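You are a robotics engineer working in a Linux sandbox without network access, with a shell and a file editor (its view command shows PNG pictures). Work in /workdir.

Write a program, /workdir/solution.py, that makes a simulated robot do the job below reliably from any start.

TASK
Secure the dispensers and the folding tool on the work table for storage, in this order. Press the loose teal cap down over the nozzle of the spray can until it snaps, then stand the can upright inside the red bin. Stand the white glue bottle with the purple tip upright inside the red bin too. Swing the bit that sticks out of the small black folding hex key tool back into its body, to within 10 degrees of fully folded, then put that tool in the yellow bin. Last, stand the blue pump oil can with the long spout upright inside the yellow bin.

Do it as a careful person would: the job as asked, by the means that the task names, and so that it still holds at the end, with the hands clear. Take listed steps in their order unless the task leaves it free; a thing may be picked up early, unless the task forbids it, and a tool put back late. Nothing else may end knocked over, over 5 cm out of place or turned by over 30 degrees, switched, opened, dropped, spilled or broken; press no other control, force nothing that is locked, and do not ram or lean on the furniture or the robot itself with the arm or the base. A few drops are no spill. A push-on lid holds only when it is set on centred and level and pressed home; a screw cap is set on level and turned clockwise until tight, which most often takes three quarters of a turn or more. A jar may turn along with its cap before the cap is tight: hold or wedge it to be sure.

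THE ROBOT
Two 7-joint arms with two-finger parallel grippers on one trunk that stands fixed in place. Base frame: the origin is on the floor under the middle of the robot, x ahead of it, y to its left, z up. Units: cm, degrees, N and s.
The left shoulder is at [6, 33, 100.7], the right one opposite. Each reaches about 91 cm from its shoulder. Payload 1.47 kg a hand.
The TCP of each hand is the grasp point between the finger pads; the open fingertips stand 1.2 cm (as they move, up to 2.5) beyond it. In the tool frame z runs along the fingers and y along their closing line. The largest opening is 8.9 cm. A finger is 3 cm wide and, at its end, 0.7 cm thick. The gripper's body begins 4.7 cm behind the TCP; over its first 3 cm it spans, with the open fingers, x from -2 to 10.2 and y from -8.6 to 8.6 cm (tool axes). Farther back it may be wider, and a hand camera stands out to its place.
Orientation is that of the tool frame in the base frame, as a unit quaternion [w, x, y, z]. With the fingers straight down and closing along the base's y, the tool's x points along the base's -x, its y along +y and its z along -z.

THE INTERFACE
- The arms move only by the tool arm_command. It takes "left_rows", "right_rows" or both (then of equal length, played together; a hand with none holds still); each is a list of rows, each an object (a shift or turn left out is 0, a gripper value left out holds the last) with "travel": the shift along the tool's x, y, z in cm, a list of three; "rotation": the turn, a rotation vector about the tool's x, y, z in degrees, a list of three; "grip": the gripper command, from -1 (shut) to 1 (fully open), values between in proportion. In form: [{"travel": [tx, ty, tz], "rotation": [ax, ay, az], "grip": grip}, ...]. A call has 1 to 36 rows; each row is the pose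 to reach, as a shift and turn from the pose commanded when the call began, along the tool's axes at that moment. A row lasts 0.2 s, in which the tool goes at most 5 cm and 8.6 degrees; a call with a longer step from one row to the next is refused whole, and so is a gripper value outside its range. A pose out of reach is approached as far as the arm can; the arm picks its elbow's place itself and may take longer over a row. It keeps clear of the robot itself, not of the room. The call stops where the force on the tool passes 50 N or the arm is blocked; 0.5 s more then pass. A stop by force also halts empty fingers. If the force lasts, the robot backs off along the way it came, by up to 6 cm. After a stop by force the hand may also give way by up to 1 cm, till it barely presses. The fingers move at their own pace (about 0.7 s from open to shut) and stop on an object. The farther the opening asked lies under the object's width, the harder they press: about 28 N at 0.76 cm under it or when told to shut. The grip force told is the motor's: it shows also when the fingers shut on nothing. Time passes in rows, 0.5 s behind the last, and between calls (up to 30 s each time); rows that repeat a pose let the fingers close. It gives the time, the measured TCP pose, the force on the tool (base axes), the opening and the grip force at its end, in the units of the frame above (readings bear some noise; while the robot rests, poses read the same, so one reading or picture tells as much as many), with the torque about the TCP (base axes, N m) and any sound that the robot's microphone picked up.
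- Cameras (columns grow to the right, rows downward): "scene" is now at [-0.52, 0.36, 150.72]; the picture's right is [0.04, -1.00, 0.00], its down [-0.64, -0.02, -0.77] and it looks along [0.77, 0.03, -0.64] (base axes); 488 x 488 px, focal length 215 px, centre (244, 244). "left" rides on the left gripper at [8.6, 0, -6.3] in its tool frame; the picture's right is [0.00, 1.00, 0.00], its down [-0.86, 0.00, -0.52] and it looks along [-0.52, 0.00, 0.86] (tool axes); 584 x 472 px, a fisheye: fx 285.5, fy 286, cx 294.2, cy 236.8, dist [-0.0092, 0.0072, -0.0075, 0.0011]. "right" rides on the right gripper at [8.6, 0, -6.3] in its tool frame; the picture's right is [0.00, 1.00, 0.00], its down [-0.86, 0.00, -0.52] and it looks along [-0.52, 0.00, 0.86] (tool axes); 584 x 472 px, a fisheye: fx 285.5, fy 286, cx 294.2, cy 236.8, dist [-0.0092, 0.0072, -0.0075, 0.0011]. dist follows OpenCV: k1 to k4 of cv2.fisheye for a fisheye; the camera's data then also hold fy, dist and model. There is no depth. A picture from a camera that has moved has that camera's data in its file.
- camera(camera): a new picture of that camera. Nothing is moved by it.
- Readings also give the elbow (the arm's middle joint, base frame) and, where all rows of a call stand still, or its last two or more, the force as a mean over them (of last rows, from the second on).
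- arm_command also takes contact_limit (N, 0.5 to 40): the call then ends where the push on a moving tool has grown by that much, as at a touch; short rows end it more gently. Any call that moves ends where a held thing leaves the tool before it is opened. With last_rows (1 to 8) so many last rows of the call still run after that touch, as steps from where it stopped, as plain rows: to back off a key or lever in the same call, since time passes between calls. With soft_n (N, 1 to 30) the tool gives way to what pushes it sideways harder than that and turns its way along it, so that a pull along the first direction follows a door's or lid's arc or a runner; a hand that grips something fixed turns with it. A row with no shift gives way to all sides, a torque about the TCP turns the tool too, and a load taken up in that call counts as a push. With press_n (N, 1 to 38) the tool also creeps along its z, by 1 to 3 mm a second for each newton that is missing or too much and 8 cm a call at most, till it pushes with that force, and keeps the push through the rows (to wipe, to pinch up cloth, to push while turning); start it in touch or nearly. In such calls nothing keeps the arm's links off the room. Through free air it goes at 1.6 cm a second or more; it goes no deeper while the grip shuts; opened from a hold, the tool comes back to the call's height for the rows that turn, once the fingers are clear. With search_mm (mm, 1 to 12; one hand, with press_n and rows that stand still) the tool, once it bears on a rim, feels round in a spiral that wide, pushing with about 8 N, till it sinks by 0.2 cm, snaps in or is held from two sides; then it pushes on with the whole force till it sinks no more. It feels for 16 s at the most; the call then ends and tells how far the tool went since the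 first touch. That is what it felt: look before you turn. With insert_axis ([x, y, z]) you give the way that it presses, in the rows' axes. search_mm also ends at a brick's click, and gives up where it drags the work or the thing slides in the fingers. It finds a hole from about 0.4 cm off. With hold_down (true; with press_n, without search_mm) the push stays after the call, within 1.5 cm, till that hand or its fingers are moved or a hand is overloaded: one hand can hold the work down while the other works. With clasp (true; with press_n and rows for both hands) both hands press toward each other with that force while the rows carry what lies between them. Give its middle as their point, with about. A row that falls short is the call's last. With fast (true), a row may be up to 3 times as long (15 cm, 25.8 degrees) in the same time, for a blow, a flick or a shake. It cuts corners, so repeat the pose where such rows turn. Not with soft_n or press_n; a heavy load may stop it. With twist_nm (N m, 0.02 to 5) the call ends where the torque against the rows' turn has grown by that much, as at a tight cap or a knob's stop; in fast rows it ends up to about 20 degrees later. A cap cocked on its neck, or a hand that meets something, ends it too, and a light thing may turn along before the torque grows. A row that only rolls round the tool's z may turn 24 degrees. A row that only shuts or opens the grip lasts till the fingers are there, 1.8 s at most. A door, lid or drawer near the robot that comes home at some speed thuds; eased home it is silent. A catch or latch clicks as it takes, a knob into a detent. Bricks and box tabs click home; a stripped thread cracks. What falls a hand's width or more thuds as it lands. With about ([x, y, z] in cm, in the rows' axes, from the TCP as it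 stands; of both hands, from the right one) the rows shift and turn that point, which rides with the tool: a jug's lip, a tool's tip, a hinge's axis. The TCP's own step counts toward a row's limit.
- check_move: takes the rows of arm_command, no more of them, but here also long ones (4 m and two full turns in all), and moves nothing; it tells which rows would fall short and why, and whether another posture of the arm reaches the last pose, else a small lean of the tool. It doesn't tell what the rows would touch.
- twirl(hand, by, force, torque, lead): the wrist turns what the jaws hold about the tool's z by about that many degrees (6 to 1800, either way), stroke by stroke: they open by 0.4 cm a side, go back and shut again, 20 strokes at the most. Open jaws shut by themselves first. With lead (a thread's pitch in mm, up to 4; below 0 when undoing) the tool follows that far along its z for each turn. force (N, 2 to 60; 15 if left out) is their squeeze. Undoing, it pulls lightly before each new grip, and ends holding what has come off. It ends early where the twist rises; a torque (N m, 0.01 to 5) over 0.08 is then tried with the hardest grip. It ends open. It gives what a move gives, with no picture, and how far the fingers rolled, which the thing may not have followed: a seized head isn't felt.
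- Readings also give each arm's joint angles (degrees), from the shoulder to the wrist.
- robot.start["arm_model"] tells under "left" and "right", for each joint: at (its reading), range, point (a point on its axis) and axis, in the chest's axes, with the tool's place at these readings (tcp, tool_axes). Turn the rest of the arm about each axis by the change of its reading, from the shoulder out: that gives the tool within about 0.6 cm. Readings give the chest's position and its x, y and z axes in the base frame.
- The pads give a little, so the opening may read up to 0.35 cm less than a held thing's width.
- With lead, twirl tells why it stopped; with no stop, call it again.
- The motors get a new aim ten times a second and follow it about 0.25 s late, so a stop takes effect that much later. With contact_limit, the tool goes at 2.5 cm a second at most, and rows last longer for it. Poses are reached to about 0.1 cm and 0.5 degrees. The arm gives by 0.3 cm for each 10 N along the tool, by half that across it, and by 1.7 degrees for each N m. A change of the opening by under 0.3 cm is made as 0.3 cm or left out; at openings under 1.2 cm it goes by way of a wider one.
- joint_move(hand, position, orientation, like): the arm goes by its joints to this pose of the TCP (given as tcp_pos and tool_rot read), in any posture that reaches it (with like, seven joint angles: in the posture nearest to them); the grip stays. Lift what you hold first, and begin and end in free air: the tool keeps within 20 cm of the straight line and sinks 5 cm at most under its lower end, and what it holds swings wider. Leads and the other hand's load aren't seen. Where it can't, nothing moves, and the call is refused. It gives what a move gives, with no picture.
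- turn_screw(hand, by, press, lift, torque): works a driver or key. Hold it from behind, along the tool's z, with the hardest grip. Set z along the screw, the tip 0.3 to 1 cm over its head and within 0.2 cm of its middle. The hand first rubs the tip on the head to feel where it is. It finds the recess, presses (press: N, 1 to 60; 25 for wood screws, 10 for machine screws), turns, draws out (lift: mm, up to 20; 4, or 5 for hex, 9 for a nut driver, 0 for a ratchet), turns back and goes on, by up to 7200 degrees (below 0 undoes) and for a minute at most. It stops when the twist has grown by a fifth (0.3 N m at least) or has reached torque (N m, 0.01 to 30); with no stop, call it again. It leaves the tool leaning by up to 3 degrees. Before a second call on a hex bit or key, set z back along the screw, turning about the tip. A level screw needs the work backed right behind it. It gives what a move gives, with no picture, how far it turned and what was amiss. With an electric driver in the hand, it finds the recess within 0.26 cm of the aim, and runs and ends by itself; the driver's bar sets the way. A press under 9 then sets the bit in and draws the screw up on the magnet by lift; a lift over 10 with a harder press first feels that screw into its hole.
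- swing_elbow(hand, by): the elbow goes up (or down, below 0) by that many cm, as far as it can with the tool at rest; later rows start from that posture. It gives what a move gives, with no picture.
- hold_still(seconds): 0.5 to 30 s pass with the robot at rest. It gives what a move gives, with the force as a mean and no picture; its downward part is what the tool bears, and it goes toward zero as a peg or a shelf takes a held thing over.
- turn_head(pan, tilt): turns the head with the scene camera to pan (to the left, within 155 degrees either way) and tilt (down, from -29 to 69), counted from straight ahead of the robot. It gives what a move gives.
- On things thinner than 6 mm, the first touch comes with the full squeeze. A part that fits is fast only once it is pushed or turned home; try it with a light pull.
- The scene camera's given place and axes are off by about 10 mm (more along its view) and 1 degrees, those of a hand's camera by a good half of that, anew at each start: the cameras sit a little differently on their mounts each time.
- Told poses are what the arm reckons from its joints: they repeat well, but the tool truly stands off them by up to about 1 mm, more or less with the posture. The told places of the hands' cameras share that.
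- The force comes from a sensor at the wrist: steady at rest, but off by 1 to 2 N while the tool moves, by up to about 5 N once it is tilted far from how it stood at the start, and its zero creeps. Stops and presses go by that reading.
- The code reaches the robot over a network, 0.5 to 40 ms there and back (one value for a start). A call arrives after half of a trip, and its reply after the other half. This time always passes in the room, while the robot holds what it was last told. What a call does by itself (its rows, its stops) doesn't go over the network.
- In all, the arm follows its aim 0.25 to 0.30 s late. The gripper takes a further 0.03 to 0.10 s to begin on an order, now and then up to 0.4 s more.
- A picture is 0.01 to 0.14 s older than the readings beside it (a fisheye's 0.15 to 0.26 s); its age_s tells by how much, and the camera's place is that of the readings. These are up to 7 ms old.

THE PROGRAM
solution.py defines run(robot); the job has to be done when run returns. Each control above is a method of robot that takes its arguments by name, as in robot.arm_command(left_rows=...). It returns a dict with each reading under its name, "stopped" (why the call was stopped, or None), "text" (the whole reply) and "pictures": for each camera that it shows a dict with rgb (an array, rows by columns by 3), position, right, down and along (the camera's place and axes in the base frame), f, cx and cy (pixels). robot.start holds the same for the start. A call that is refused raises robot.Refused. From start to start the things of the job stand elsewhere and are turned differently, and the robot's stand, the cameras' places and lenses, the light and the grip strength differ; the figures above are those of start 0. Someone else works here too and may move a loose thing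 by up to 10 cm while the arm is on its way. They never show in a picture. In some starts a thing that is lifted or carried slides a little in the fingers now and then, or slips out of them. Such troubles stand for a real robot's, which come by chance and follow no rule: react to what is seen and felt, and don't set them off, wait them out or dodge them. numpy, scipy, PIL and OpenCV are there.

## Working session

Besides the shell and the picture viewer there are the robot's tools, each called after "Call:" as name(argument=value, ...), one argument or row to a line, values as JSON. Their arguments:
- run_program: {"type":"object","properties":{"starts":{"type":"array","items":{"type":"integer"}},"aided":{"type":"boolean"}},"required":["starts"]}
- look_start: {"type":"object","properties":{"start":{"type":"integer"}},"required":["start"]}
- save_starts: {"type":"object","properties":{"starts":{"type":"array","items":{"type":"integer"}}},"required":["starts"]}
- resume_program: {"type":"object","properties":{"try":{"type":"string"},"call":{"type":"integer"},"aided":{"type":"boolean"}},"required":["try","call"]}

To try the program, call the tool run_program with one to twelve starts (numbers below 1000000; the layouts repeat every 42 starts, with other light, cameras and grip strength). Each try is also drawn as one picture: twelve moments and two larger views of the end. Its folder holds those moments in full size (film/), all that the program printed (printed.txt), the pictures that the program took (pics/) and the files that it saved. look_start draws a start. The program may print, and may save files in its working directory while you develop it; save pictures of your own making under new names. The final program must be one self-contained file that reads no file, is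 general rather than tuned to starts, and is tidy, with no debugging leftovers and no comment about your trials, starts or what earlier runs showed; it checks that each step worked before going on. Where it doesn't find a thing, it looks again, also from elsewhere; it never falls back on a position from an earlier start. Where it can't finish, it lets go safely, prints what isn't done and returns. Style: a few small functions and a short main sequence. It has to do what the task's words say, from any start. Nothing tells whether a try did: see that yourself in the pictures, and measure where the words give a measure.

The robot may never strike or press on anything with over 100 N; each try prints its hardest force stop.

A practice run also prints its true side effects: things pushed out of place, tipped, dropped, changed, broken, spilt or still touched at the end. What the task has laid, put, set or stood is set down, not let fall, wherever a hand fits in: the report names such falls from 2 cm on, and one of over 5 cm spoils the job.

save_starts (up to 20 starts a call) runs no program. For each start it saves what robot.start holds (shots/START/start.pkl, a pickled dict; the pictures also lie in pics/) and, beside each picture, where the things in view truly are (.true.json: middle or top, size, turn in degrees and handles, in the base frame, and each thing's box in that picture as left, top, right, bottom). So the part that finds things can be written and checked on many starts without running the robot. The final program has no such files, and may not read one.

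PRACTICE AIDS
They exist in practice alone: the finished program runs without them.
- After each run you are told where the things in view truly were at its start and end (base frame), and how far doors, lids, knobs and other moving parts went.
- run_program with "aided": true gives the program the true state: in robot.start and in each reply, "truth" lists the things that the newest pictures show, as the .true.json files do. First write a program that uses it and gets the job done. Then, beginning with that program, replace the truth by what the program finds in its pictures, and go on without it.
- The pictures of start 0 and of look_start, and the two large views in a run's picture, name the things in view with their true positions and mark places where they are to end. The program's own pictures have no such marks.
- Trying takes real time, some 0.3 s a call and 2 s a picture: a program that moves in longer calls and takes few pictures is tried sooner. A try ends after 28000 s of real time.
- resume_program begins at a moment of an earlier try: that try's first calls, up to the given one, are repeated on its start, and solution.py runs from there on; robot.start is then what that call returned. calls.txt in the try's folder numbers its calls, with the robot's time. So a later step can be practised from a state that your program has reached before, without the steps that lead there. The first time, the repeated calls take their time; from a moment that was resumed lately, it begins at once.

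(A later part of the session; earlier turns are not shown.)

View /workdir/dev/m.png

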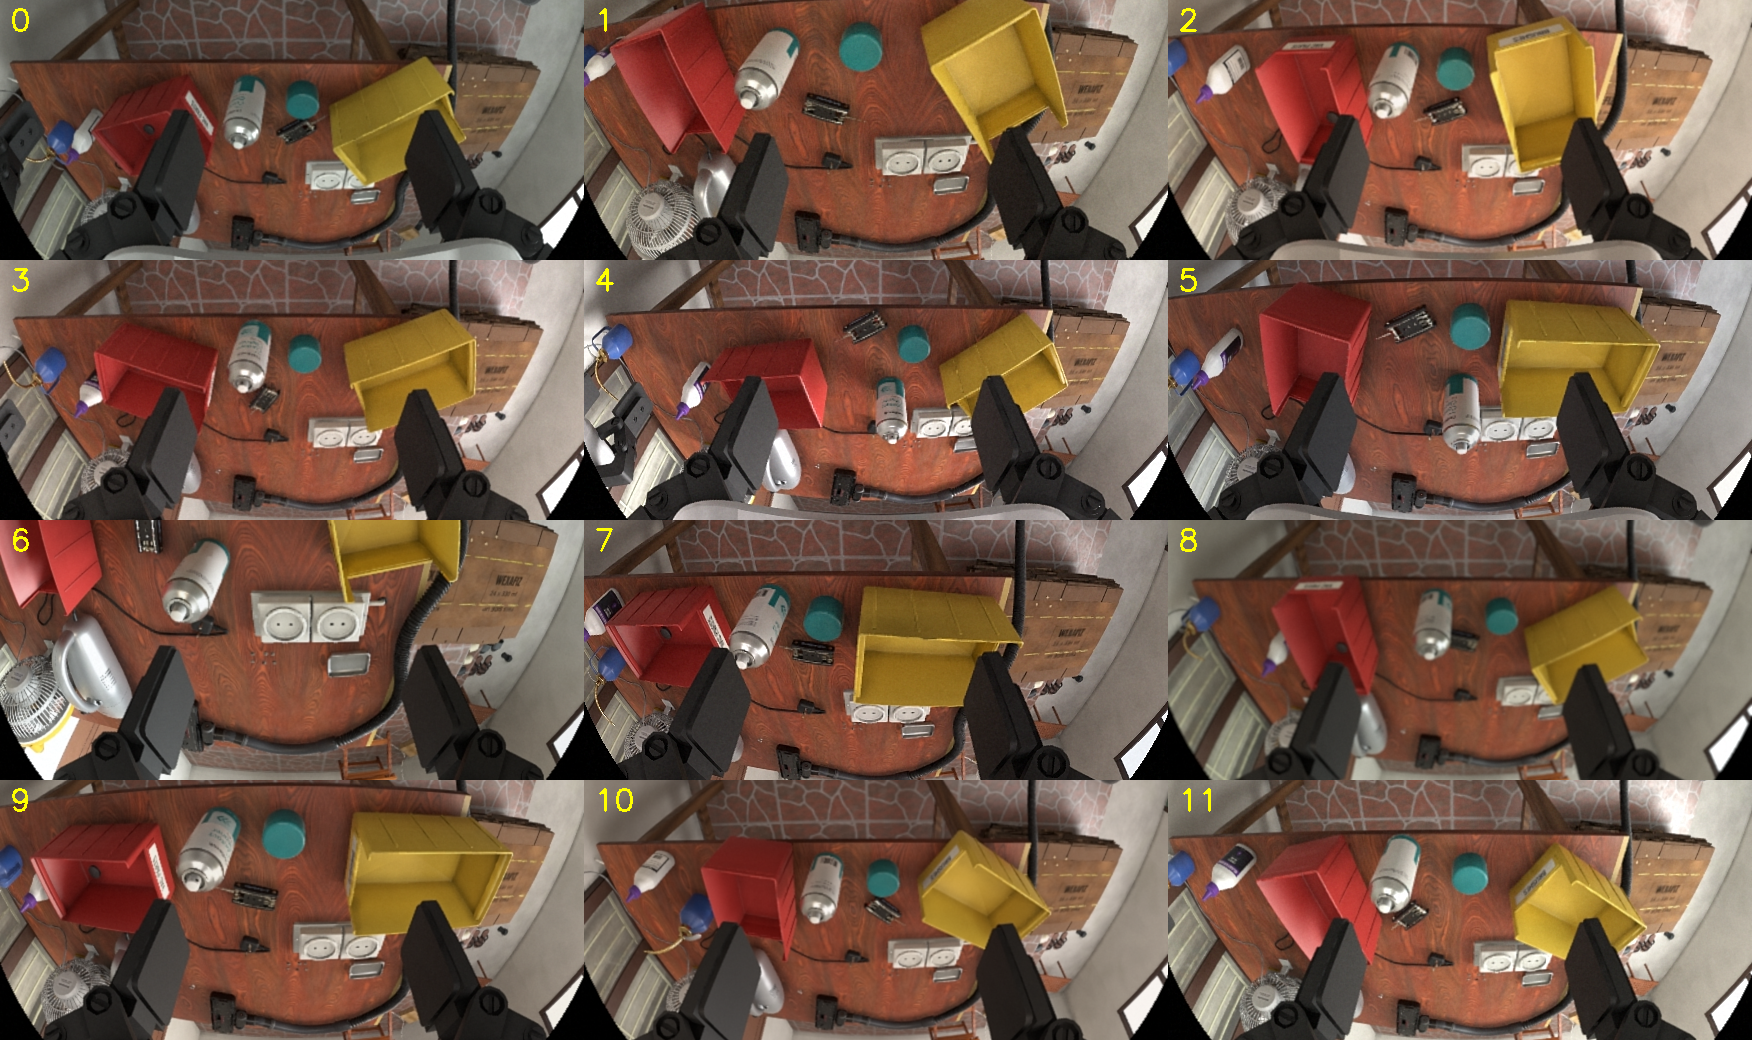

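```bash
cd /workdir; cat > dev/summ.py <<'E'
import json,glob,pickle
for s in range(32):
    T={}
    bins=[]
    for c in ['left','right','scene']:
        for t in json.load(open(f'shots/{s}/pics/000_{c}.true.json'))['things']:
            t.pop('box',0)
            k=json.dumps(t)
            T[k]=t
    d=pickle.load(open(f'shots/{s}/start.pkl','rb'))
    print('---',s,d['left_tcp_pos'],d['right_tcp_pos'],d['head pan, tilt'],d['chest position'], d['pictures']['scene']['f'])
    for k,t in sorted(T.items()): print('   ',*[str(v).replace(' ','')[:30] for v in t.values()], '' if 'centre' in t else list(t.keys()))
E
python3 dev/summ.py
```

```text
--- 0 [35.3, 17.03, 111.18] [38.23, -8.51, 108.31] [2.1, 39.6] [0.01, -0.0, 100.7] 214.7
    contactcleanercan [60.6,7.5,79.6] [6.6,6.6,16.2] -45.0 0 [71.5,87.6] 
    foldinghexkeytool [71.6,16.9,72.6] [4.1,8.2,2.2] 35.0 1 [71.4,73.8] 
    gluebottle [71.9,-36.4,80.2] [6.6,4.2,17.5] -20.0 0 [71.5,89.0] 
    oilcan [76.3,-55.2,80.8] [18.6,7.8,18.6] 32.0 0 [71.5,90.1] [[84.0,-50.4,77.5]] 
    partsbin [65.0,37.1,77.7] [15.0,23.5,12.5] -147.0 0 [71.5,84.0] [[58.7,46.7,78.0]] 
    partsbin [67.8,-13.7,77.7] [15.0,23.5,12.5] -161.0 0 [71.5,84.0] [[64.1,-2.9,78.0]] 
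--- 1 [41.23, 21.08, 106.32] [36.55, -14.18, 107.74] [2.3, 56.4] [-0.01, -0.0, 100.71] 247.3
    contactcleanercan [52.3,4.5,79.6] [6.6,6.6,16.2] 19.0 0 [71.5,87.6] 
    foldinghexkeytool [65.1,10.7,72.6] [4.1,8.2,2.2] -23.0 1 [71.4,73.8] 
    gluebottle [50.0,-35.5,80.2] [6.6,4.2,17.5] -84.0 0 [71.5,89.0] 
    lid [52.0,18.0,73.8] [6.6,6.6,4.6] 90.0 0 [71.5,76.0] 
    oilcan [52.4,-55.2,80.8] [18.6,7.8,18.6] 89.0 0 [71.5,90.1] [[52.5,-46.1,77.5]] 
    partsbin [55.5,-14.3,77.7] [15.0,23.5,12.5] 98.0 0 [71.5,84.0] [[66.8,-12.6,78.0]] 
    partsbin [55.6,39.3,77.7] [15.0,23.5,12.5] 123.0 0 [71.5,84.0] [[65.2,45.6,78.0]] 
    partsbin [55.5,-14.3,71.9] [13.6,22.1] 98.0 ['name', 'top', 'size', 'yaw']
    partsbin [55.6,39.3,71.9] [13.6,22.1] 123.0 ['name', 'top', 'size', 'yaw']
--- 2 [39.42, 24.22, 109.32] [38.14, -8.96, 106.74] [-3.7, 53.9] [-0.01, -0.01, 100.7] 232.0
    contactcleanercan [56.0,13.1,79.6] [6.6,6.6,16.2] 95.0 0 [71.5,87.6] 
    foldinghexkeytool [67.9,20.9,72.6] [4.1,8.2,2.2] -154.0 1 [71.4,73.8] 
    gluebottle [56.1,-26.3,80.2] [6.6,4.2,17.5] 2.0 0 [71.5,89.0] 
    lid [57.0,23.0,73.8] [6.6,6.6,4.6] 90.0 0 [71.5,76.0] 
    oilcan [53.9,-51.7,80.8] [18.6,7.8,18.6] -86.0 0 [71.5,90.1] [[54.5,-60.8,77.5]] 
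    partsbin [60.1,38.6,77.7] [15.0,23.5,12.5] -72.0 0 [71.5,84.0] [[49.2,35.0,78.0]] 
    partsbin [62.8,-2.8,77.7] [15.0,23.5,12.5] -89.0 0 [71.5,84.0] [[51.4,-3.0,78.0]] 
    partsbin [60.1,38.6,71.9] [13.6,22.1] -72.0 ['name', 'top', 'size', 'yaw']
    partsbin [62.8,-2.8,71.9] [13.6,22.1] -89.0 ['name', 'top', 'size', 'yaw']
--- 3 [32.66, 21.53, 112.69] [38.28, -8.2, 111.0] [0.0, 42.0] [-0.0, -0.0, 100.7] 195.4
    contactcleanercan [53.8,13.2,79.6] [6.6,6.6,16.2] -88.0 0 [71.5,87.6] 
    foldinghexkeytool [70.9,14.0,72.6] [4.1,8.2,2.2] -122.0 1 [71.4,73.8] 
    gluebottle [65.5,-27.8,80.2] [6.6,4.2,17.5] -102.0 0 [71.5,89.0] 
    oilcan [59.9,-47.2,80.8] [18.6,7.8,18.6] -8.0 0 [71.5,90.1] [[68.9,-48.5,77.5]] 
    partsbin [58.3,44.1,77.7] [15.0,23.5,12.5] 23.0 0 [71.5,84.0] [[62.7,33.5,78.0]] 
    partsbin [61.0,-7.9,77.7] [15.0,23.5,12.5] 163.0 0 [71.5,84.0] [[64.4,3.0,78.0]] 
--- 4 [33.06, 20.92, 113.69] [38.94, -4.39, 109.2] [-1.8, 48.0] [-0.01, 0.01, 100.7] 190.3
    contactcleanercan [70.5,23.6,79.6] [6.6,6.6,16.2] -85.0 0 [71.5,87.6] 
    fold-outcross-headbit [56.2,13.8,72.5] turns [-0.85,-0.52,0.0] [55.2,15.5,72.6] 178.0 [0.0,180.0] 
    foldinghexkeytool [53.6,18.4,72.6] [4.1,8.2,2.2] -149.0 1 [71.4,73.8] 
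    gluebottle [67.3,-23.9,80.2] [6.6,4.2,17.5] 168.0 0 [71.5,89.0] 
    oilcan [58.2,-50.8,80.8] [18.6,7.8,18.6] -131.0 0 [71.5,90.1] [[52.2,-57.6,77.5]] 
    partsbin [63.1,47.8,77.7] [15.0,23.5,12.5] 38.0 0 [71.5,84.0] [[70.2,38.8,78.0]] 
    partsbin [65.4,-3.4,77.7] [15.0,23.5,12.5] 8.0 0 [71.5,84.0] [[67.0,-14.7,78.0]] 
--- 5 [41.14, 21.38, 106.54] [38.12, -9.31, 113.58] [2.3, 47.9] [-0.02, -0.01, 100.69] 201.3
    contactcleanercan [71.8,21.6,79.6] [6.6,6.6,16.2] -24.0 0 [71.5,87.6] 
    foldinghexkeytool [57.3,13.0,72.6] [4.1,8.2,2.2] -153.0 1 [71.4,73.8] 
    gluebottle [61.4,-29.6,80.2] [6.6,4.2,17.5] 142.0 0 [71.5,89.0] 
    lid [57.0,23.0,73.8] [6.6,6.6,4.6] 90.0 0 [71.5,76.0] 
    oilcan [66.4,-54.8,80.8] [18.6,7.8,18.6] -16.0 0 [71.5,90.1] [[75.1,-57.3,77.5]] 
    partsbin [60.8,40.1,77.7] [15.0,23.5,12.5] -3.0 0 [71.5,84.0] [[60.2,28.7,78.0]] 
    partsbin [61.9,-3.9,77.7] [15.0,23.5,12.5] 71.0 0 [71.5,84.0] [[72.7,-7.6,78.0]] 
    partsbin [61.9,-3.9,71.9] [13.6,22.1] 71.0 ['name', 'top', 'size', 'yaw']
    sixmillimetrehexkey [55.8,14.6,72.7] turns [0.89,0.45,0.0] [55.3,15.7,72.8] 0.0 [0.0,180.0] 
--- 6 [41.58, 41.88, 105.73] [39.1, 1.11, 116.03] [8.4, 60.0] [-0.0, -0.02, 100.72] 215.7
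    blackhandvacuumplug [64.5,25.0,73.4] [3.6,3.8,3.9] -25.0 180 [71.5,75.4] 
    contactcleanercan [51.8,28.3,79.6] [6.6,6.6,16.2] -17.0 0 [71.5,87.6] 
    fivemillimetrehexkey [48.1,18.1,72.7] turns [-0.1,-0.99,0.0] [49.3,18.0,72.8] 0.0 [0.0,180.0] 
    fold-outcross-headbit [40.9,19.3,72.5] turns [0.1,0.99,0.0] [42.8,19.1,72.6] 178.0 [0.0,180.0] 
    foldinghexkeytool [46.1,18.6,72.6] [4.1,8.2,2.2] 84.0 1 [71.4,73.8] 
    gluebottle [40.4,-18.7,80.2] [6.6,4.2,17.5] 150.0 0 [71.5,89.0] 
    lid [37.0,33.0,73.8] [6.6,6.6,4.6] 90.0 0 [71.5,76.0] 
    oilcan [60.8,-45.0,80.8] [18.6,7.8,18.6] -175.0 0 [71.5,90.1] [[51.7,-45.8,77.5]] 
    partsbin [39.4,52.5,77.7] [15.0,23.5,12.5] 103.0 0 [71.5,84.0] [[50.6,55.1,78.0]] 
    partsbin [43.3,-1.3,77.7] [15.0,23.5,12.5] 86.0 0 [71.5,84.0] [[54.7,-2.1,78.0]] 
    partsbin [39.4,52.5,71.9] [13.6,22.1] 103.0 ['name', 'top', 'size', 'yaw']
    partsbin [43.3,-1.3,71.9] [13.6,22.1] 86.0 ['name', 'top', 'size', 'yaw']
    sparenozzlewheel [35.3,1.2,72.4] [3.1,3.1,1.1] 86.0 0 [71.9,73.0] 
    sparenozzlewheel [35.6,-4.3,72.4] [3.1,3.1,1.1] 86.0 0 [71.9,73.0] 
--- 7 [41.34, 30.8, 105.46] [38.49, -7.67, 113.63] [5.3, 55.7] [0.01, -0.02, 100.69] 246.4
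    contactcleanercan [59.6,13.7,79.6] [6.6,6.6,16.2] 171.0 0 [71.5,87.6] 
    fold-outcross-headbit [70.2,14.4,72.5] turns [-0.99,0.16,0.0] [70.5,16.4,72.6] 178.0 [0.0,180.0] 
    foldinghexkeytool [71.2,19.6,72.6] [4.1,8.2,2.2] 171.0 1 [71.4,73.8] 
    gluebottle [60.6,-30.5,80.2] [6.6,4.2,17.5] -170.0 0 [71.5,89.0] 
    lid [62.0,23.0,73.8] [6.6,6.6,4.6] 90.0 0 [71.5,76.0] 
    oilcan [84.5,-46.5,80.8] [18.6,7.8,18.6] -166.0 0 [71.5,90.1] [[75.7,-48.7,77.5]] 
    partsbin [64.9,40.4,77.7] [15.0,23.5,12.5] 175.0 0 [71.5,84.0] [[66.0,51.8,78.0]] 
--- 8 [36.09, 15.15, 114.25] [36.84, -13.3, 115.23] [0.3, 57.9] [-0.0, -0.0, 100.7] 209.1
    contactcleanercan [59.8,9.8,79.6] [6.6,6.6,16.2] -176.0 0 [71.5,87.6] 
    foldinghexkeytool [69.6,14.6,72.6] [4.1,8.2,2.2] 166.0 1 [71.4,73.8] 
    gluebottle [68.3,-27.4,80.2] [6.6,4.2,17.5] 155.0 0 [71.5,89.0] 
    oilcan [64.3,-56.4,80.8] [18.6,7.8,18.6] -104.0 0 [71.5,90.1] [[62.2,-65.3,77.5]] 
    partsbin [67.4,42.2,77.7] [15.0,23.5,12.5] -148.0 0 [71.5,84.0] [[61.4,52.0,78.0]] 
    partsbin [65.1,-12.9,71.9] [13.6,22.1] -88.0 ['name', 'top', 'size', 'yaw']
--- 9 [39.23, 24.69, 106.01] [38.49, -7.27, 110.79] [5.1, 42.8] [-0.01, -0.01, 100.72] 246.8
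    contactcleanercan [51.4,12.7,79.6] [6.6,6.6,16.2] -137.0 0 [71.5,87.6] 
    foldinghexkeytool [65.7,17.4,72.6] [4.1,8.2,2.2] 167.0 1 [71.4,73.8] 
    gluebottle [59.7,-26.9,80.2] [6.6,4.2,17.5] -22.0 0 [71.5,89.0] 
    lid [52.0,23.0,73.8] [6.6,6.6,4.6] 90.0 0 [71.5,76.0] 
    oilcan [58.2,-52.8,80.8] [18.6,7.8,18.6] 71.0 0 [71.5,90.1] [[61.1,-44.2,77.5]] 
    partsbin [56.2,45.2,77.7] [15.0,23.5,12.5] 0.0 0 [71.5,84.0] [[56.2,33.8,78.0]] 
    partsbin [58.0,-10.0,77.7] [15.0,23.5,12.5] 180.0 0 [71.5,84.0] [[58.0,1.4,78.0]] 
    partsbin [56.2,45.2,71.9] [13.6,22.1] 0.0 ['name', 'top', 'size', 'yaw']
--- 10 [35.32, 16.78, 114.32] [36.79, -13.56, 110.59] [4.6, 40.1] [-0.01, -0.01, 100.7] 233.3
    contactcleanercan [60.2,6.7,79.6] [6.6,6.6,16.2] 130.0 0 [71.5,87.6] 
    foldinghexkeytool [71.9,18.1,72.6] [4.1,8.2,2.2] -45.0 1 [71.4,73.8] 
    gluebottle [58.9,-36.7,80.2] [6.6,4.2,17.5] 79.0 0 [71.5,89.0] 
    oilcan [74.0,-32.8,80.8] [18.6,7.8,18.6] 100.0 0 [71.5,90.1] [[72.5,-23.8,77.5]] 
    partsbin [64.1,38.6,77.7] [15.0,23.5,12.5] -33.0 0 [71.5,84.0] [[57.8,29.0,78.0]] 
    partsbin [65.2,-8.8,77.7] [15.0,23.5,12.5] 82.0 0 [71.5,84.0] [[76.6,-10.3,78.0]] 
    partsbin [64.1,38.6,71.9] [13.6,22.1] -33.0 ['name', 'top', 'size', 'yaw']
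    partsbin [65.2,-8.8,71.9] [13.6,22.1] 82.0 ['name', 'top', 'size', 'yaw']
--- 11 [35.32, 17.06, 109.72] [37.28, -12.01, 108.41] [-0.6, 39.6] [0.0, -0.01, 100.7] 190.8
    contactcleanercan [53.2,5.8,79.6] [6.6,6.6,16.2] 15.0 0 [71.5,87.6] 
    foldinghexkeytool [69.1,5.5,72.6] [4.1,8.2,2.2] -135.0 1 [71.4,73.8] 
    gluebottle [54.2,-33.3,80.2] [6.6,4.2,17.5] -119.0 0 [71.5,89.0] 
    lid [57.0,18.0,73.8] [6.6,6.6,4.6] 90.0 0 [71.5,76.0] 
    oilcan [56.4,-61.0,80.8] [18.6,7.8,18.6] -66.0 0 [71.5,90.1] [[60.2,-69.4,77.5]] 
    partsbin [62.3,-10.6,77.7] [15.0,23.5,12.5] 101.0 0 [71.5,84.0] [[73.6,-8.4,78.0]] 
    partsbin [63.5,39.4,77.7] [15.0,23.5,12.5] -33.0 0 [71.5,84.0] [[57.2,29.8,78.0]] 
    partsbin [62.3,-10.6,71.9] [13.6,22.1] 101.0 ['name', 'top', 'size', 'yaw']
    partsbin [63.5,39.4,71.9] [13.6,22.1] -33.0 ['name', 'top', 'size', 'yaw']
--- 12 [40.9, 21.72, 107.63] [38.08, -9.0, 109.11] [0.4, 49.1] [0.0, -0.01, 100.69] 195.2
    contactcleanercan [54.4,14.5,79.6] [6.6,6.6,16.2] -79.0 0 [71.5,87.6] 
    foldinghexkeytool [68.1,11.5,72.6] [4.1,8.2,2.2] 52.0 1 [71.4,73.8] 
    gluebottle [56.7,-31.9,80.2] [6.6,4.2,17.5] 138.0 0 [71.5,89.0] 
    lid [57.0,23.0,73.8] [6.6,6.6,4.6] 90.0 0 [71.5,76.0] 
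    oilcan [60.1,-55.8,80.8] [18.6,7.8,18.6] -44.0 0 [71.5,90.1] [[66.6,-62.1,77.5]] 
    partsbin [62.4,41.4,77.7] [15.0,23.5,12.5] 86.0 0 [71.5,84.0] [[73.8,40.7,78.0]] 
    partsbin [62.7,-13.8,77.7] [15.0,23.5,12.5] -95.0 0 [71.5,84.0] [[51.3,-12.7,78.0]] 
    partsbin [62.4,41.4,71.9] [13.6,22.1] 86.0 ['name', 'top', 'size', 'yaw']
    partsbin [62.7,-13.8,71.9] [13.6,22.1] -95.0 ['name', 'top', 'size', 'yaw']
--- 13 [41.02, 31.55, 112.53] [49.5, -7.98, 105.12] [-1.0, 55.7] [0.01, 0.02, 100.7] 211.5
    contactcleanercan [40.5,8.0,79.6] [6.6,6.6,16.2] -40.0 0 [71.5,87.6] 
    fivemillimetrehexkey [47.9,17.5,72.7] turns [-0.94,-0.35,0.0] [48.3,16.3,72.8] 0.0 [0.0,180.0] 
    fold-outcross-headbit [45.9,24.5,72.5] turns [0.94,0.35,0.0] [46.5,22.7,72.6] 178.0 [0.0,180.0] 
    foldinghexkeytool [47.5,19.5,72.6] [4.1,8.2,2.2] 20.0 1 [71.4,73.8] 
    gluebottle [48.0,-28.2,80.2] [6.6,4.2,17.5] 142.0 0 [71.5,89.0] 
    handvacuumcord [62.6,-12.5,72.1] [[66.2,19.3,72.5],[66.0,-34.0, 75.7 
    lid [37.0,23.0,73.8] [6.6,6.6,4.6] 90.0 0 [71.5,76.0] 
    oilcan [57.7,-52.7,80.8] [18.6,7.8,18.6] -38.0 0 [71.5,90.1] [[64.9,-58.3,77.5]] 
    partsbin [41.1,-10.9,77.7] [15.0,23.5,12.5] -105.0 0 [71.5,84.0] [[30.0,-8.0,78.0]] 
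    partsbin [42.5,43.1,77.7] [15.0,23.5,12.5] 34.0 0 [71.5,84.0] [[49.0,33.7,78.0]] 
    partsbin [41.1,-10.9,71.9] [13.6,22.1] -105.0 ['name', 'top', 'size', 'yaw']
    partsbin [42.5,43.1,71.9] [13.6,22.1] 34.0 ['name', 'top', 'size', 'yaw']
    silverhandvacuum [73.4,-14.3,79.7] [12.5,16.4,21.5] 85.0 90 [71.5,87.9] [[73.7,-14.3,86.7]] 
    sixmillimetrehexkey [48.8,17.8,72.7] turns [-0.94,-0.35,0.0] [49.2,16.7,72.8] 0.0 [0.0,180.0] 
    sparenozzlewheel [48.5,-14.9,72.4] [3.1,3.1,1.1] -105.0 0 [71.9,73.0] 
    sparenozzlewheel [49.2,-9.4,72.4] [3.1,3.1,1.1] -105.0 0 [71.9,73.0] 
--- 14 [38.0, 26.41, 115.77] [43.77, -14.91, 106.07] [6.5, 41.6] [0.0, -0.0, 100.69] 183.8
    contactcleanercan [66.9,20.7,79.6] [6.6,6.6,16.2] -5.0 0 [71.5,87.6] 
    fold-outcross-headbit [71.6,15.6,72.5] turns [0.99,0.17,0.0] [71.9,13.6,72.6] 178.0 [0.0,180.0] 
    foldinghexkeytool [72.3,10.4,72.6] [4.1,8.2,2.2] 10.0 1 [71.4,73.8] 
    gluebottle [60.5,-27.3,80.2] [6.6,4.2,17.5] -165.0 0 [71.5,89.0] 
    oilcan [78.6,-57.7,80.8] [18.6,7.8,18.6] 66.0 0 [71.5,90.1] [[82.3,-49.4,77.5]] 
    partsbin [61.2,-8.8,77.7] [15.0,23.5,12.5] 117.0 0 [71.5,84.0] [[71.4,-3.5,78.0]] 
    partsbin [65.9,43.9,77.7] [15.0,23.5,12.5] 16.0 0 [71.5,84.0] [[69.0,32.9,78.0]] 
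    partsbin [61.2,-8.8,71.9] [13.6,22.1] 117.0 ['name', 'top', 'size', 'yaw']
--- 15 [38.57, 25.52, 106.54] [37.45, -11.51, 111.17] [-3.5, 47.8] [-0.01, 0.0, 100.7] 239.1
    contactcleanercan [63.1,11.1,79.6] [6.6,6.6,16.2] -97.0 0 [71.5,87.6] 
    foldinghexkeytool [71.8,16.3,72.6] [4.1,8.2,2.2] -29.0 1 [71.4,73.8] 
    gluebottle [53.6,-30.0,80.2] [6.6,4.2,17.5] 25.0 0 [71.5,89.0] 
    lid [57.0,23.0,73.8] [6.6,6.6,4.6] 90.0 0 [71.5,76.0] 
    oilcan [65.4,-57.4,80.8] [18.6,7.8,18.6] -73.0 0 [71.5,90.1] [[68.0,-66.2,77.5]] 
    partsbin [59.9,-6.3,77.7] [15.0,23.5,12.5] 120.0 0 [71.5,84.0] [[69.8,-0.5,78.0]] 
    partsbin [64.0,45.8,77.7] [15.0,23.5,12.5] 5.0 0 [71.5,84.0] [[65.0,34.4,78.0]] 
    partsbin [59.9,-6.3,71.9] [13.6,22.1] 120.0 ['name', 'top', 'size', 'yaw']
--- 16 [34.09, 19.27, 115.86] [37.67, -10.8, 111.79] [-5.9, 47.3] [-0.0, -0.01, 100.7] 204.8
    contactcleanercan [59.1,4.4,79.6] [6.6,6.6,16.2] 139.0 0 [71.5,87.6] 
    foldinghexkeytool [68.4,12.7,72.6] [4.1,8.2,2.2] 2.0 1 [71.4,73.8] 
    gluebottle [53.6,-31.6,80.2] [6.6,4.2,17.5] 175.0 0 [71.5,89.0] 
    oilcan [53.0,-56.0,80.8] [18.6,7.8,18.6] -167.0 0 [71.5,90.1] [[44.1,-58.0,77.5]] 
    partsbin [58.0,-15.0,77.7] [15.0,23.5,12.5] 180.0 0 [71.5,84.0] [[58.0,-3.6,78.0]] 
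    partsbin [60.3,42.3,77.7] [15.0,23.5,12.5] 76.0 0 [71.5,84.0] [[71.4,39.6,78.0]] 
--- 17 [41.35, 33.81, 107.28] [46.26, 1.12, 107.76] [4.9, 53.2] [-0.02, -0.02, 100.7] 183.5
    blackhandvacuumplug [59.5,20.0,73.4] [3.6,3.8,3.9] -25.0 180 [71.5,75.4] 
    contactcleanercan [42.6,27.3,79.6] [6.6,6.6,16.2] -135.0 0 [71.5,87.6] 
    foldinghexkeytool [69.6,20.5,72.6] [4.1,8.2,2.2] -32.0 1 [71.4,73.8] 
    gluebottle [34.8,-26.3,80.2] [6.6,4.2,17.5] -48.0 0 [71.5,89.0] 
    handvacuumcord [57.6,-7.5,72.1] [[61.2,24.3,72.5],[61.0,-29.0, 75.7 
    lid [32.0,28.0,73.8] [6.6,6.6,4.6] 90.0 0 [71.5,76.0] 
    oilcan [41.4,-43.9,80.8] [18.6,7.8,18.6] 161.0 0 [71.5,90.1] [[32.8,-40.9,77.5]] 
    partsbin [33.4,1.5,77.7] [15.0,23.5,12.5] 5.0 0 [71.5,84.0] [[34.4,-9.9,78.0]] 
    partsbin [36.4,48.7,77.7] [15.0,23.5,12.5] 4.0 0 [71.5,84.0] [[37.1,37.3,78.0]] 
    partsbin [33.4,1.5,71.9] [13.6,22.1] 5.0 ['name', 'top', 'size', 'yaw']
    partsbin [36.4,48.7,71.9] [13.6,22.1] 4.0 ['name', 'top', 'size', 'yaw']
    silverhandvacuum [68.4,-9.3,79.7] [12.5,16.4,21.5] 85.0 90 [71.5,87.9] [[68.7,-9.3,86.7]] 
    sparenozzlewheel [29.3,8.7,72.4] [3.1,3.1,1.1] 5.0 0 [71.9,73.0] 
    sparenozzlewheel [34.7,9.9,72.4] [3.1,3.1,1.1] 5.0 0 [71.9,73.0] 
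--- 18 [39.4, 24.27, 108.12] [38.03, -9.24, 113.69] [5.8, 46.1] [0.0, 0.01, 100.69] 185.5
    contactcleanercan [52.7,24.0,79.6] [6.6,6.6,16.2] 59.0 0 [71.5,87.6] 
    foldinghexkeytool [59.0,11.6,72.6] [4.1,8.2,2.2] -2.0 1 [71.4,73.8] 
    gluebottle [37.9,-28.2,80.2] [6.6,4.2,17.5] -151.0 0 [71.5,89.0] 
    lid [42.0,28.0,73.8] [6.6,6.6,4.6] 90.0 0 [71.5,76.0] 
    oilcan [64.7,-48.2,80.8] [18.6,7.8,18.6] 177.0 0 [71.5,90.1] [[55.6,-47.7,77.5]] 
    partsbin [45.2,-1.7,77.7] [15.0,23.5,12.5] -168.0 0 [71.5,84.0] [[42.8,9.5,78.0]] 
    partsbin [52.6,49.5,77.7] [15.0,23.5,12.5] 168.0 0 [71.5,84.0] [[54.9,60.7,78.0]] 
    partsbin [45.2,-1.7,71.9] [13.6,22.1] -168.0 ['name', 'top', 'size', 'yaw']
    partsbin [52.6,49.5,71.9] [13.6,22.1] 168.0 ['name', 'top', 'size', 'yaw']
    sparenozzlewheel [45.0,-10.1,72.4] [3.1,3.1,1.1] -168.0 0 [71.9,73.0] 
    sparenozzlewheel [50.2,-8.3,72.4] [3.1,3.1,1.1] -168.0 0 [71.9,73.0] 
--- 19 [39.63, 29.61, 105.65] [46.05, -4.62, 113.17] [7.7, 45.0] [-0.01, -0.01, 100.72] 219.2
    contactcleanercan [47.8,18.7,79.6] [6.6,6.6,16.2] 33.0 0 [71.5,87.6] 
    foldinghexkeytool [59.9,24.3,72.6] [4.1,8.2,2.2] -62.0 1 [71.4,73.8] 
    gluebottle [52.0,-18.1,80.2] [6.6,4.2,17.5] 98.0 0 [71.5,89.0] 
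    lid [47.0,33.0,73.8] [6.6,6.6,4.6] 90.0 0 [71.5,76.0] 
    oilcan [68.2,-44.8,80.8] [18.6,7.8,18.6] 1.0 0 [71.5,90.1] [[77.3,-44.6,77.5]] 
    partsbin [48.4,51.1,77.7] [15.0,23.5,12.5] 0.0 0 [71.5,84.0] [[48.4,39.7,78.0]] 
    partsbin [53.0,0.0,77.7] [15.0,23.5,12.5] -180.0 0 [71.5,84.0] [[53.0,11.5,78.0]] 
    partsbin [48.4,51.1,71.9] [13.6,22.1] 0.0 ['name', 'top', 'size', 'yaw']
    partsbin [53.0,0.0,71.9] [13.6,22.1] -180.0 ['name', 'top', 'size', 'yaw']
    sixmillimetrehexkey [58.3,22.8,72.7] turns [-0.47,0.89,0.0] [57.3,22.3,72.8] 0.0 [0.0,180.0] 
    sparenozzlewheel [51.0,-8.2,72.4] [3.1,3.1,1.1] -180.0 0 [71.9,73.0] 
    sparenozzlewheel [56.5,-7.5,72.4] [3.1,3.1,1.1] -180.0 0 [71.9,73.0] 
--- 20 [29.12, 65.7, 112.8] [38.91, -4.55, 110.17] [-4.0, 54.1] [0.01, 0.01, 100.69] 241.2
    contactcleanercan [67.6,25.0,79.6] [6.6,6.6,16.2] -8.0 0 [71.5,87.6] 
    foldinghexkeytool [66.0,15.0,72.6] [4.1,8.2,2.2] 90.0 1 [71.4,73.8] 
    gluebottle [47.4,-26.0,80.2] [6.6,4.2,17.5] -115.0 0 [71.5,89.0] 
    oilcan [51.0,-47.0,80.8] [18.6,7.8,18.6] -78.0 0 [71.5,90.1] [[52.9,-56.0,77.5]] 
    partsbin [55.6,-4.8,77.7] [15.0,23.5,12.5] 30.0 0 [71.5,84.0] [[61.3,-14.7,78.0]] 
    partsbin [61.2,46.4,77.7] [15.0,23.5,12.5] 85.0 0 [71.5,84.0] [[72.6,45.4,78.0]] 
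    partsbin [55.6,-4.8,71.9] [13.6,22.1] 30.0 ['name', 'top', 'size', 'yaw']
    partsbin [61.2,46.4,71.9] [13.6,22.1] 85.0 ['name', 'top', 'size', 'yaw']
    sparenozzlewheel [53.3,3.3,72.4] [3.1,3.1,1.1] 30.0 0 [71.9,73.0] 
--- 21 [34.94, 17.71, 114.92] [37.1, -12.5, 109.81] [1.4, 55.1] [0.01, 0.01, 100.71] 202.9
    contactcleanercan [73.2,19.0,79.6] [6.6,6.6,16.2] -3.0 0 [71.5,87.6] 
    foldinghexkeytool [69.2,9.3,72.6] [4.1,8.2,2.2] 19.0 1 [71.4,73.8] 
    gluebottle [72.4,-32.3,80.2] [6.6,4.2,17.5] 163.0 0 [71.5,89.0] 
    oilcan [75.3,-51.0,80.8] [18.6,7.8,18.6] 74.0 0 [71.5,90.1] [[77.9,-42.2,77.5]] 
    partsbin [67.7,46.4,77.7] [15.0,23.5,12.5] -178.0 0 [71.5,84.0] [[67.3,57.9,78.0]] 
--- 22 [38.59, 25.5, 108.82] [38.08, -9.22, 113.75] [0.8, 52.5] [-0.03, -0.02, 100.71] 237.3
    contactcleanercan [60.3,5.7,79.6] [6.6,6.6,16.2] -74.0 0 [71.5,87.6] 
    foldinghexkeytool [70.2,28.1,72.6] [4.1,8.2,2.2] -83.0 0 [71.5,73.7] 
    gluebottle [72.3,-32.3,80.2] [6.6,4.2,17.5] 11.0 0 [71.5,89.0] 
    lid [57.0,23.0,73.8] [6.6,6.6,4.6] 90.0 0 [71.5,76.0] 
    oilcan [61.6,-48.0,80.8] [18.6,7.8,18.6] 8.0 0 [71.5,90.1] [[70.6,-46.7,77.5]] 
    partsbin [62.5,46.5,77.7] [15.0,23.5,12.5] 68.0 0 [71.5,84.0] [[73.1,42.3,78.0]] 
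    partsbin [61.9,-9.4,71.9] [13.6,22.1] -90.0 ['name', 'top', 'size', 'yaw']
--- 23 [33.15, 20.82, 112.19] [37.79, -10.44, 112.88] [4.7, 47.9] [0.01, 0.0, 100.72] 226.6
    contactcleanercan [58.4,10.5,79.6] [6.6,6.6,16.2] -67.0 0 [71.5,87.6] 
    foldinghexkeytool [68.9,13.1,72.6] [4.1,8.2,2.2] 41.0 1 [71.4,73.8] 
    gluebottle [53.7,-32.2,80.2] [6.6,4.2,17.5] 112.0 0 [71.5,89.0] 
    lid [57.0,23.0,73.8] [6.6,6.6,4.6] 90.0 0 [71.5,76.0] 
    oilcan [79.2,-42.0,80.8] [18.6,7.8,18.6] 9.0 0 [71.5,90.1] [[88.2,-40.6,77.5]] 
    partsbin [58.8,42.0,77.7] [15.0,23.5,12.5] 91.0 0 [71.5,84.0] [[70.2,42.2,78.0]] 
    partsbin [58.8,42.0,71.9] [13.6,22.1] 91.0 ['name', 'top', 'size', 'yaw']
--- 24 [42.27, 18.82, 105.89] [37.94, -9.73, 113.64] [-5.3, 50.6] [0.01, -0.01, 100.68] 191.0
    contactcleanercan [54.6,1.8,79.6] [6.6,6.6,16.2] 89.0 0 [71.5,87.6] 
    foldinghexkeytool [70.9,12.5,72.6] [4.1,8.2,2.2] -30.0 1 [71.4,73.8] 
    gluebottle [66.2,-35.0,80.2] [6.6,4.2,17.5] -174.0 0 [71.5,89.0] 
    lid [57.0,18.0,73.8] [6.6,6.6,4.6] 90.0 0 [71.5,76.0] 
    oilcan [54.2,-42.8,80.8] [18.6,7.8,18.6] 101.0 0 [71.5,90.1] [[52.4,-33.9,77.5]] 
    partsbin [63.1,36.5,77.7] [15.0,23.5,12.5] 100.0 0 [71.5,84.0] [[74.4,38.6,78.0]] 
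    partsbin [63.1,36.5,71.9] [13.6,22.1] 100.0 ['name', 'top', 'size', 'yaw']
--- 25 [41.14, 21.14, 105.77] [37.33, -11.99, 108.7] [3.9, 45.7] [-0.01, -0.01, 100.69] 202.2
    contactcleanercan [55.4,3.1,79.6] [6.6,6.6,16.2] -104.0 0 [71.5,87.6] 
    foldinghexkeytool [68.1,7.4,72.6] [4.1,8.2,2.2] -107.0 1 [71.4,73.8] 
    gluebottle [67.7,-33.5,80.2] [6.6,4.2,17.5] 131.0 0 [71.5,89.0] 
    lid [57.0,18.0,73.8] [6.6,6.6,4.6] 90.0 0 [71.5,76.0] 
    oilcan [72.3,-52.1,80.8] [18.6,7.8,18.6] -34.0 0 [71.5,90.1] [[79.9,-57.2,77.5]] 
    partsbin [59.6,36.5,77.7] [15.0,23.5,12.5] -15.0 0 [71.5,84.0] [[56.6,25.5,78.0]] 
    partsbin [59.6,36.5,71.9] [13.6,22.1] -15.0 ['name', 'top', 'size', 'yaw']
--- 26 [42.62, 32.12, 106.37] [38.41, -7.64, 112.46] [8.0, 36.0] [0.01, 0.01, 100.69] 204.7
    contactcleanercan [58.1,6.9,79.6] [6.6,6.6,16.2] -97.0 0 [71.5,87.6] 
    foldinghexkeytool [77.2,19.0,72.6] [4.1,8.2,2.2] -3.0 1 [71.4,73.8] 
    gluebottle [57.9,-21.0,80.2] [6.6,4.2,17.5] 86.0 0 [71.5,89.0] 
    lid [62.0,28.0,73.8] [6.6,6.6,4.6] 90.0 0 [71.5,76.0] 
    oilcan [85.7,-44.3,80.8] [18.6,7.8,18.6] 142.0 0 [71.5,90.1] [[78.5,-38.7,77.5]] 
    partsbin [67.6,45.0,77.7] [15.0,23.5,12.5] 96.0 0 [71.5,84.0] [[79.0,46.2,78.0]] 
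    partsbin [67.6,45.0,71.9] [13.6,22.1] 96.0 ['name', 'top', 'size', 'yaw']
--- 27 [41.29, 38.13, 113.84] [39.13, -1.17, 115.01] [0.9, 62.8] [-0.01, -0.01, 100.71] 211.1
    contactcleanercan [32.1,14.0,79.6] [6.6,6.6,16.2] 50.0 0 [71.5,87.6] 
    fold-outcross-headbit [37.4,23.2,72.5] turns [0.12,0.99,0.0] [39.3,22.9,72.6] 178.0 [0.0,180.0] 
    foldinghexkeytool [42.6,22.3,72.6] [4.1,8.2,2.2] 83.0 1 [71.4,73.8] 
    gluebottle [47.6,-23.0,80.2] [6.6,4.2,17.5] -1.0 0 [71.5,89.0] 
    lid [32.0,28.0,73.8] [6.6,6.6,4.6] 90.0 0 [71.5,76.0] 
    oilcan [38.5,-51.8,80.8] [18.6,7.8,18.6] -17.0 0 [71.5,90.1] [[47.2,-54.5,77.5]] 
    partsbin [35.2,-5.7,77.7] [15.0,23.5,12.5] -68.0 0 [71.5,84.0] [[24.6,-10.0,78.0]] 
    partsbin [36.7,46.6,77.7] [15.0,23.5,12.5] -17.0 0 [71.5,84.0] [[33.3,35.7,78.0]] 
    partsbin [35.2,-5.7,71.9] [13.6,22.1] -68.0 ['name', 'top', 'size', 'yaw']
    partsbin [36.7,46.6,71.9] [13.6,22.1] -17.0 ['name', 'top', 'size', 'yaw']
    sparenozzlewheel [40.9,0.4,72.4] [3.1,3.1,1.1] -68.0 0 [71.9,73.0] 
    sparenozzlewheel [43.6,-4.5,72.4] [3.1,3.1,1.1] -68.0 0 [71.9,73.0] 
--- 28 [43.76, 41.23, 110.77] [38.9, -4.41, 110.21] [5.0, 57.7] [-0.0, -0.01, 100.7] 243.7
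    contactcleanercan [50.3,19.5,79.6] [6.6,6.6,16.2] -10.0 0 [71.5,87.6] 
    foldinghexkeytool [61.9,22.3,72.6] [4.1,8.2,2.2] 13.0 1 [71.4,73.8] 
    gluebottle [63.3,-23.6,80.2] [6.6,4.2,17.5] -89.0 0 [71.5,89.0] 
    lid [52.0,28.0,73.8] [6.6,6.6,4.6] 90.0 0 [71.5,76.0] 
    oilcan [56.0,-35.8,80.8] [18.6,7.8,18.6] -13.0 0 [71.5,90.1] [[64.9,-37.9,77.5]] 
    partsbin [54.1,49.1,77.7] [15.0,23.5,12.5] 3.0 0 [71.5,84.0] [[54.7,37.7,78.0]] 
    partsbin [55.8,0.3,77.7] [15.0,23.5,12.5] 124.0 0 [71.5,84.0] [[65.3,6.7,78.0]] 
    partsbin [54.1,49.1,71.9] [13.6,22.1] 3.0 ['name', 'top', 'size', 'yaw']
    partsbin [55.8,0.3,71.9] [13.6,22.1] 124.0 ['name', 'top', 'size', 'yaw']
--- 29 [36.47, 28.57, 108.6] [37.37, -11.82, 109.97] [3.3, 46.8] [0.0, 0.01, 100.69] 215.0
    contactcleanercan [51.4,6.9,79.6] [6.6,6.6,16.2] 174.0 0 [71.5,87.6] 
    foldinghexkeytool [65.6,19.3,72.6] [4.1,8.2,2.2] 146.0 1 [71.4,73.8] 
    gluebottle [68.0,-29.3,80.2] [6.6,4.2,17.5] -89.0 0 [71.5,89.0] 
    lid [52.0,23.0,73.8] [6.6,6.6,4.6] 90.0 0 [71.5,76.0] 
    oilcan [53.3,-37.6,80.8] [18.6,7.8,18.6] 114.0 0 [71.5,90.1] [[49.6,-29.3,77.5]] 
    partsbin [52.3,45.6,77.7] [15.0,23.5,12.5] -12.0 0 [71.5,84.0] [[49.9,34.4,78.0]] 
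    partsbin [55.9,-11.3,77.7] [15.0,23.5,12.5] -108.0 0 [71.5,84.0] [[45.0,-7.7,78.0]] 
    partsbin [52.3,45.6,71.9] [13.6,22.1] -12.0 ['name', 'top', 'size', 'yaw']
    partsbin [55.9,-11.3,71.9] [13.6,22.1] -108.0 ['name', 'top', 'size', 'yaw']
--- 30 [48.33, 40.95, 106.66] [46.23, -1.68, 112.83] [4.9, 66.4] [-0.0, -0.01, 100.69] 202.7
    blackhandvacuumplug [59.5,20.0,73.4] [3.6,3.8,3.9] -25.0 180 [71.5,75.4] 
    contactcleanercan [43.3,27.3,79.6] [6.6,6.6,16.2] 119.0 0 [71.5,87.6] 
    fivemillimetrehexkey [41.8,17.0,72.7] turns [0.32,-0.95,0.0] [42.9,17.4,72.8] 0.0 [0.0,180.0] 
    fold-outcross-headbit [34.6,15.1,72.5] turns [-0.32,0.95,0.0] [36.5,15.7,72.6] 178.0 [0.0,180.0] 
    foldinghexkeytool [39.7,16.6,72.6] [4.1,8.2,2.2] 109.0 1 [71.4,73.8] 
    fourmillimetrehexkey [42.0,16.4,72.7] turns [0.32,-0.95,0.0] [43.1,16.8,72.8] 0.0 [0.0,180.0] 
    gluebottle [37.5,-21.2,80.2] [6.6,4.2,17.5] 141.0 0 [71.5,89.0] 
    handvacuumswitch [76.1,-10.0,86.4] turns [-0.09,-1.0,0.0] [76.0,-10.0,86.2] -11.0 [-11.0,11.0] 
    lid [32.0,28.0,73.8] [6.6,6.6,4.6] 90.0 0 [71.5,76.0] 
    oilcan [56.4,-52.1,80.9] [18.6,7.8,18.6] 1.0 6 [70.7,91.1] [[65.8,-52.2,78.3]] 
    partsbin [35.9,-3.7,77.7] [15.0,23.5,12.5] 118.0 0 [71.5,84.0] [[46.0,1.8,78.0]] 
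    partsbin [36.2,51.3,77.7] [15.0,23.5,12.5] -99.0 0 [71.5,84.0] [[24.9,53.1,78.0]] 
    partsbin [35.9,-3.7,71.9] [13.6,22.1] 118.0 ['name', 'top', 'size', 'yaw']
    partsbin [36.2,51.3,71.9] [13.6,22.1] -99.0 ['name', 'top', 'size', 'yaw']
    sixmillimetrehexkey [41.5,17.8,72.7] turns [0.32,-0.95,0.0] [42.6,18.2,72.8] 0.0 [0.0,180.0] 
    steelpartsdish [70.0,47.5,72.3] [8.5,6.5,1.6] 94.0 0 [71.5,73.1] 
--- 31 [39.48, 24.12, 111.41] [37.44, -11.59, 114.4] [1.5, 58.0] [0.02, 0.01, 100.71] 208.8
    contactcleanercan [71.1,21.3,79.6] [6.6,6.6,16.2] -36.0 0 [71.5,87.6] 
    foldinghexkeytool [69.0,12.6,72.6] [4.1,8.2,2.2] -83.0 1 [71.4,73.8] 
    gluebottle [52.2,-45.3,80.2] [6.6,4.2,17.5] -87.0 0 [71.5,89.0] 
    lid [57.0,23.0,73.8] [6.6,6.6,4.6] 90.0 0 [71.5,76.0] 
    oilcan [73.6,-48.6,80.8] [18.6,7.8,18.6] -57.0 0 [71.5,90.1] [[78.6,-56.3,77.5]] 
    partsbin [63.1,41.9,77.7] [15.0,23.5,12.5] -67.0 0 [71.5,84.0] [[52.6,37.4,78.0]] 
    partsbin [61.2,-12.2,71.9] [13.6,22.1] -74.0 ['name', 'top', 'size', 'yaw']
    partsbin [63.1,41.9,71.9] [13.6,22.1] -67.0 ['name', 'top', 'size', 'yaw']
```

```bash
cd /workdir; cat > dev/base.py <<'E'
import numpy as np, cv2, pickle
from scipy.spatial.transform import Rotation as Rot
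def unit(v):
    v=np.asarray(v,float); return v/np.linalg.norm(v)
def frame(heading,tilt=0.0,roll=0.0):
    """fingers down, leaning forward by tilt toward heading"""
    D=np.diag([-1.,1,-1])
    return Rot.from_euler('z',heading,degrees=True).as_matrix()@Rot.from_euler('y',-tilt,degrees=True).as_matrix()@D@Rot.from_euler('z',roll,degrees=True).as_matrix()
class Bot:
    def __init__(s,robot):
        s.r=robot; s.last=robot.start; s.log=[]; s.truth={}
        s.note(robot.start)
    def note(s,o):
        if 'left_tcp_pos' in o: s.last=o
        for t in o.get('truth',[]) or []:
            s.truth[t['name']]=t
        return o
    def pose(s,h):
        q=s.last[h+'_tool_rot']
        return np.array(s.last[h+'_tcp_pos']),Rot.from_quat([q[1],q[2],q[3],q[0]]).as_matrix()
    def rows(s,h,p,R,step=4.0,turn=7.0,grip=None):
        p0,R0=s.pose(h)
        t=R0.T@(np.asarray(p,float)-p0); rv=Rot.from_matrix(R0.T@R).as_rotvec(degrees=True)
        n=int(max(1,np.ceil(np.linalg.norm(t)/step),np.ceil(np.linalg.norm(rv)/turn)))
        rows=[dict(travel=(t*k/n).tolist(),rotation=(rv*k/n).tolist()) for k in range(1,n+1)]
        if grip is not None: rows[0]['grip']=grip
        return rows
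    def move(s,h,p,R=None,step=4.0,turn=7.0,grip=None,**kw):
        if R is None: R=s.pose(h)[1]
        while True:
            rows=s.rows(h,p,R,step,turn,grip)
            o=s.note(s.r.arm_command(**{h+'_rows':rows[:36]},**kw))
            if o['stopped']: print('STOP',h,o['stopped'])
            if len(rows)<=36 or o['stopped']: break
        e=np.linalg.norm(s.pose(h)[0]-p)
        if e>0.5 and not o['stopped']: print('short',h,round(e,2),o['text'][:300])
        return o
    def grip(s,h,g):
        return s.note(s.r.arm_command(**{h+'_rows':[dict(grip=g)]}))
    def pic(s,c):
        o=s.note(s.r.camera(camera=c)); return o['pictures'][c]
E
cat > solution.py <<'E'
import sys,os; sys.path.insert(0,'/workdir/dev')
print(os.getcwd(), os.listdir('.'))
from base import *
def run(robot):
    b=Bot(robot)
    print(type(robot.start['truth']), str(robot.start['truth'])[:300])
    T=b.truth
    o=robot.camera(camera='left'); print(o.keys()); print(o['text'][:500])
    c=np.array(T['folding hex key tool']['centre'])
    o=b.move('left',[c[0],c[1],95],frame(0)); print(o.keys()); print(o['text'])
    b.pic('left')
    b.move('left',[c[0],c[1],80],frame(20)); b.pic('left'); b.pic('scene')
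    b.move('left',[c[0],c[1],76],frame(20)); b.pic('left')
    print(robot.check_move(left_rows=[dict(travel=[-60,0,0])])['text'])
    b.move('left',[c[0],c[1],100],frame(0))
E
```

```text
(no output)
```

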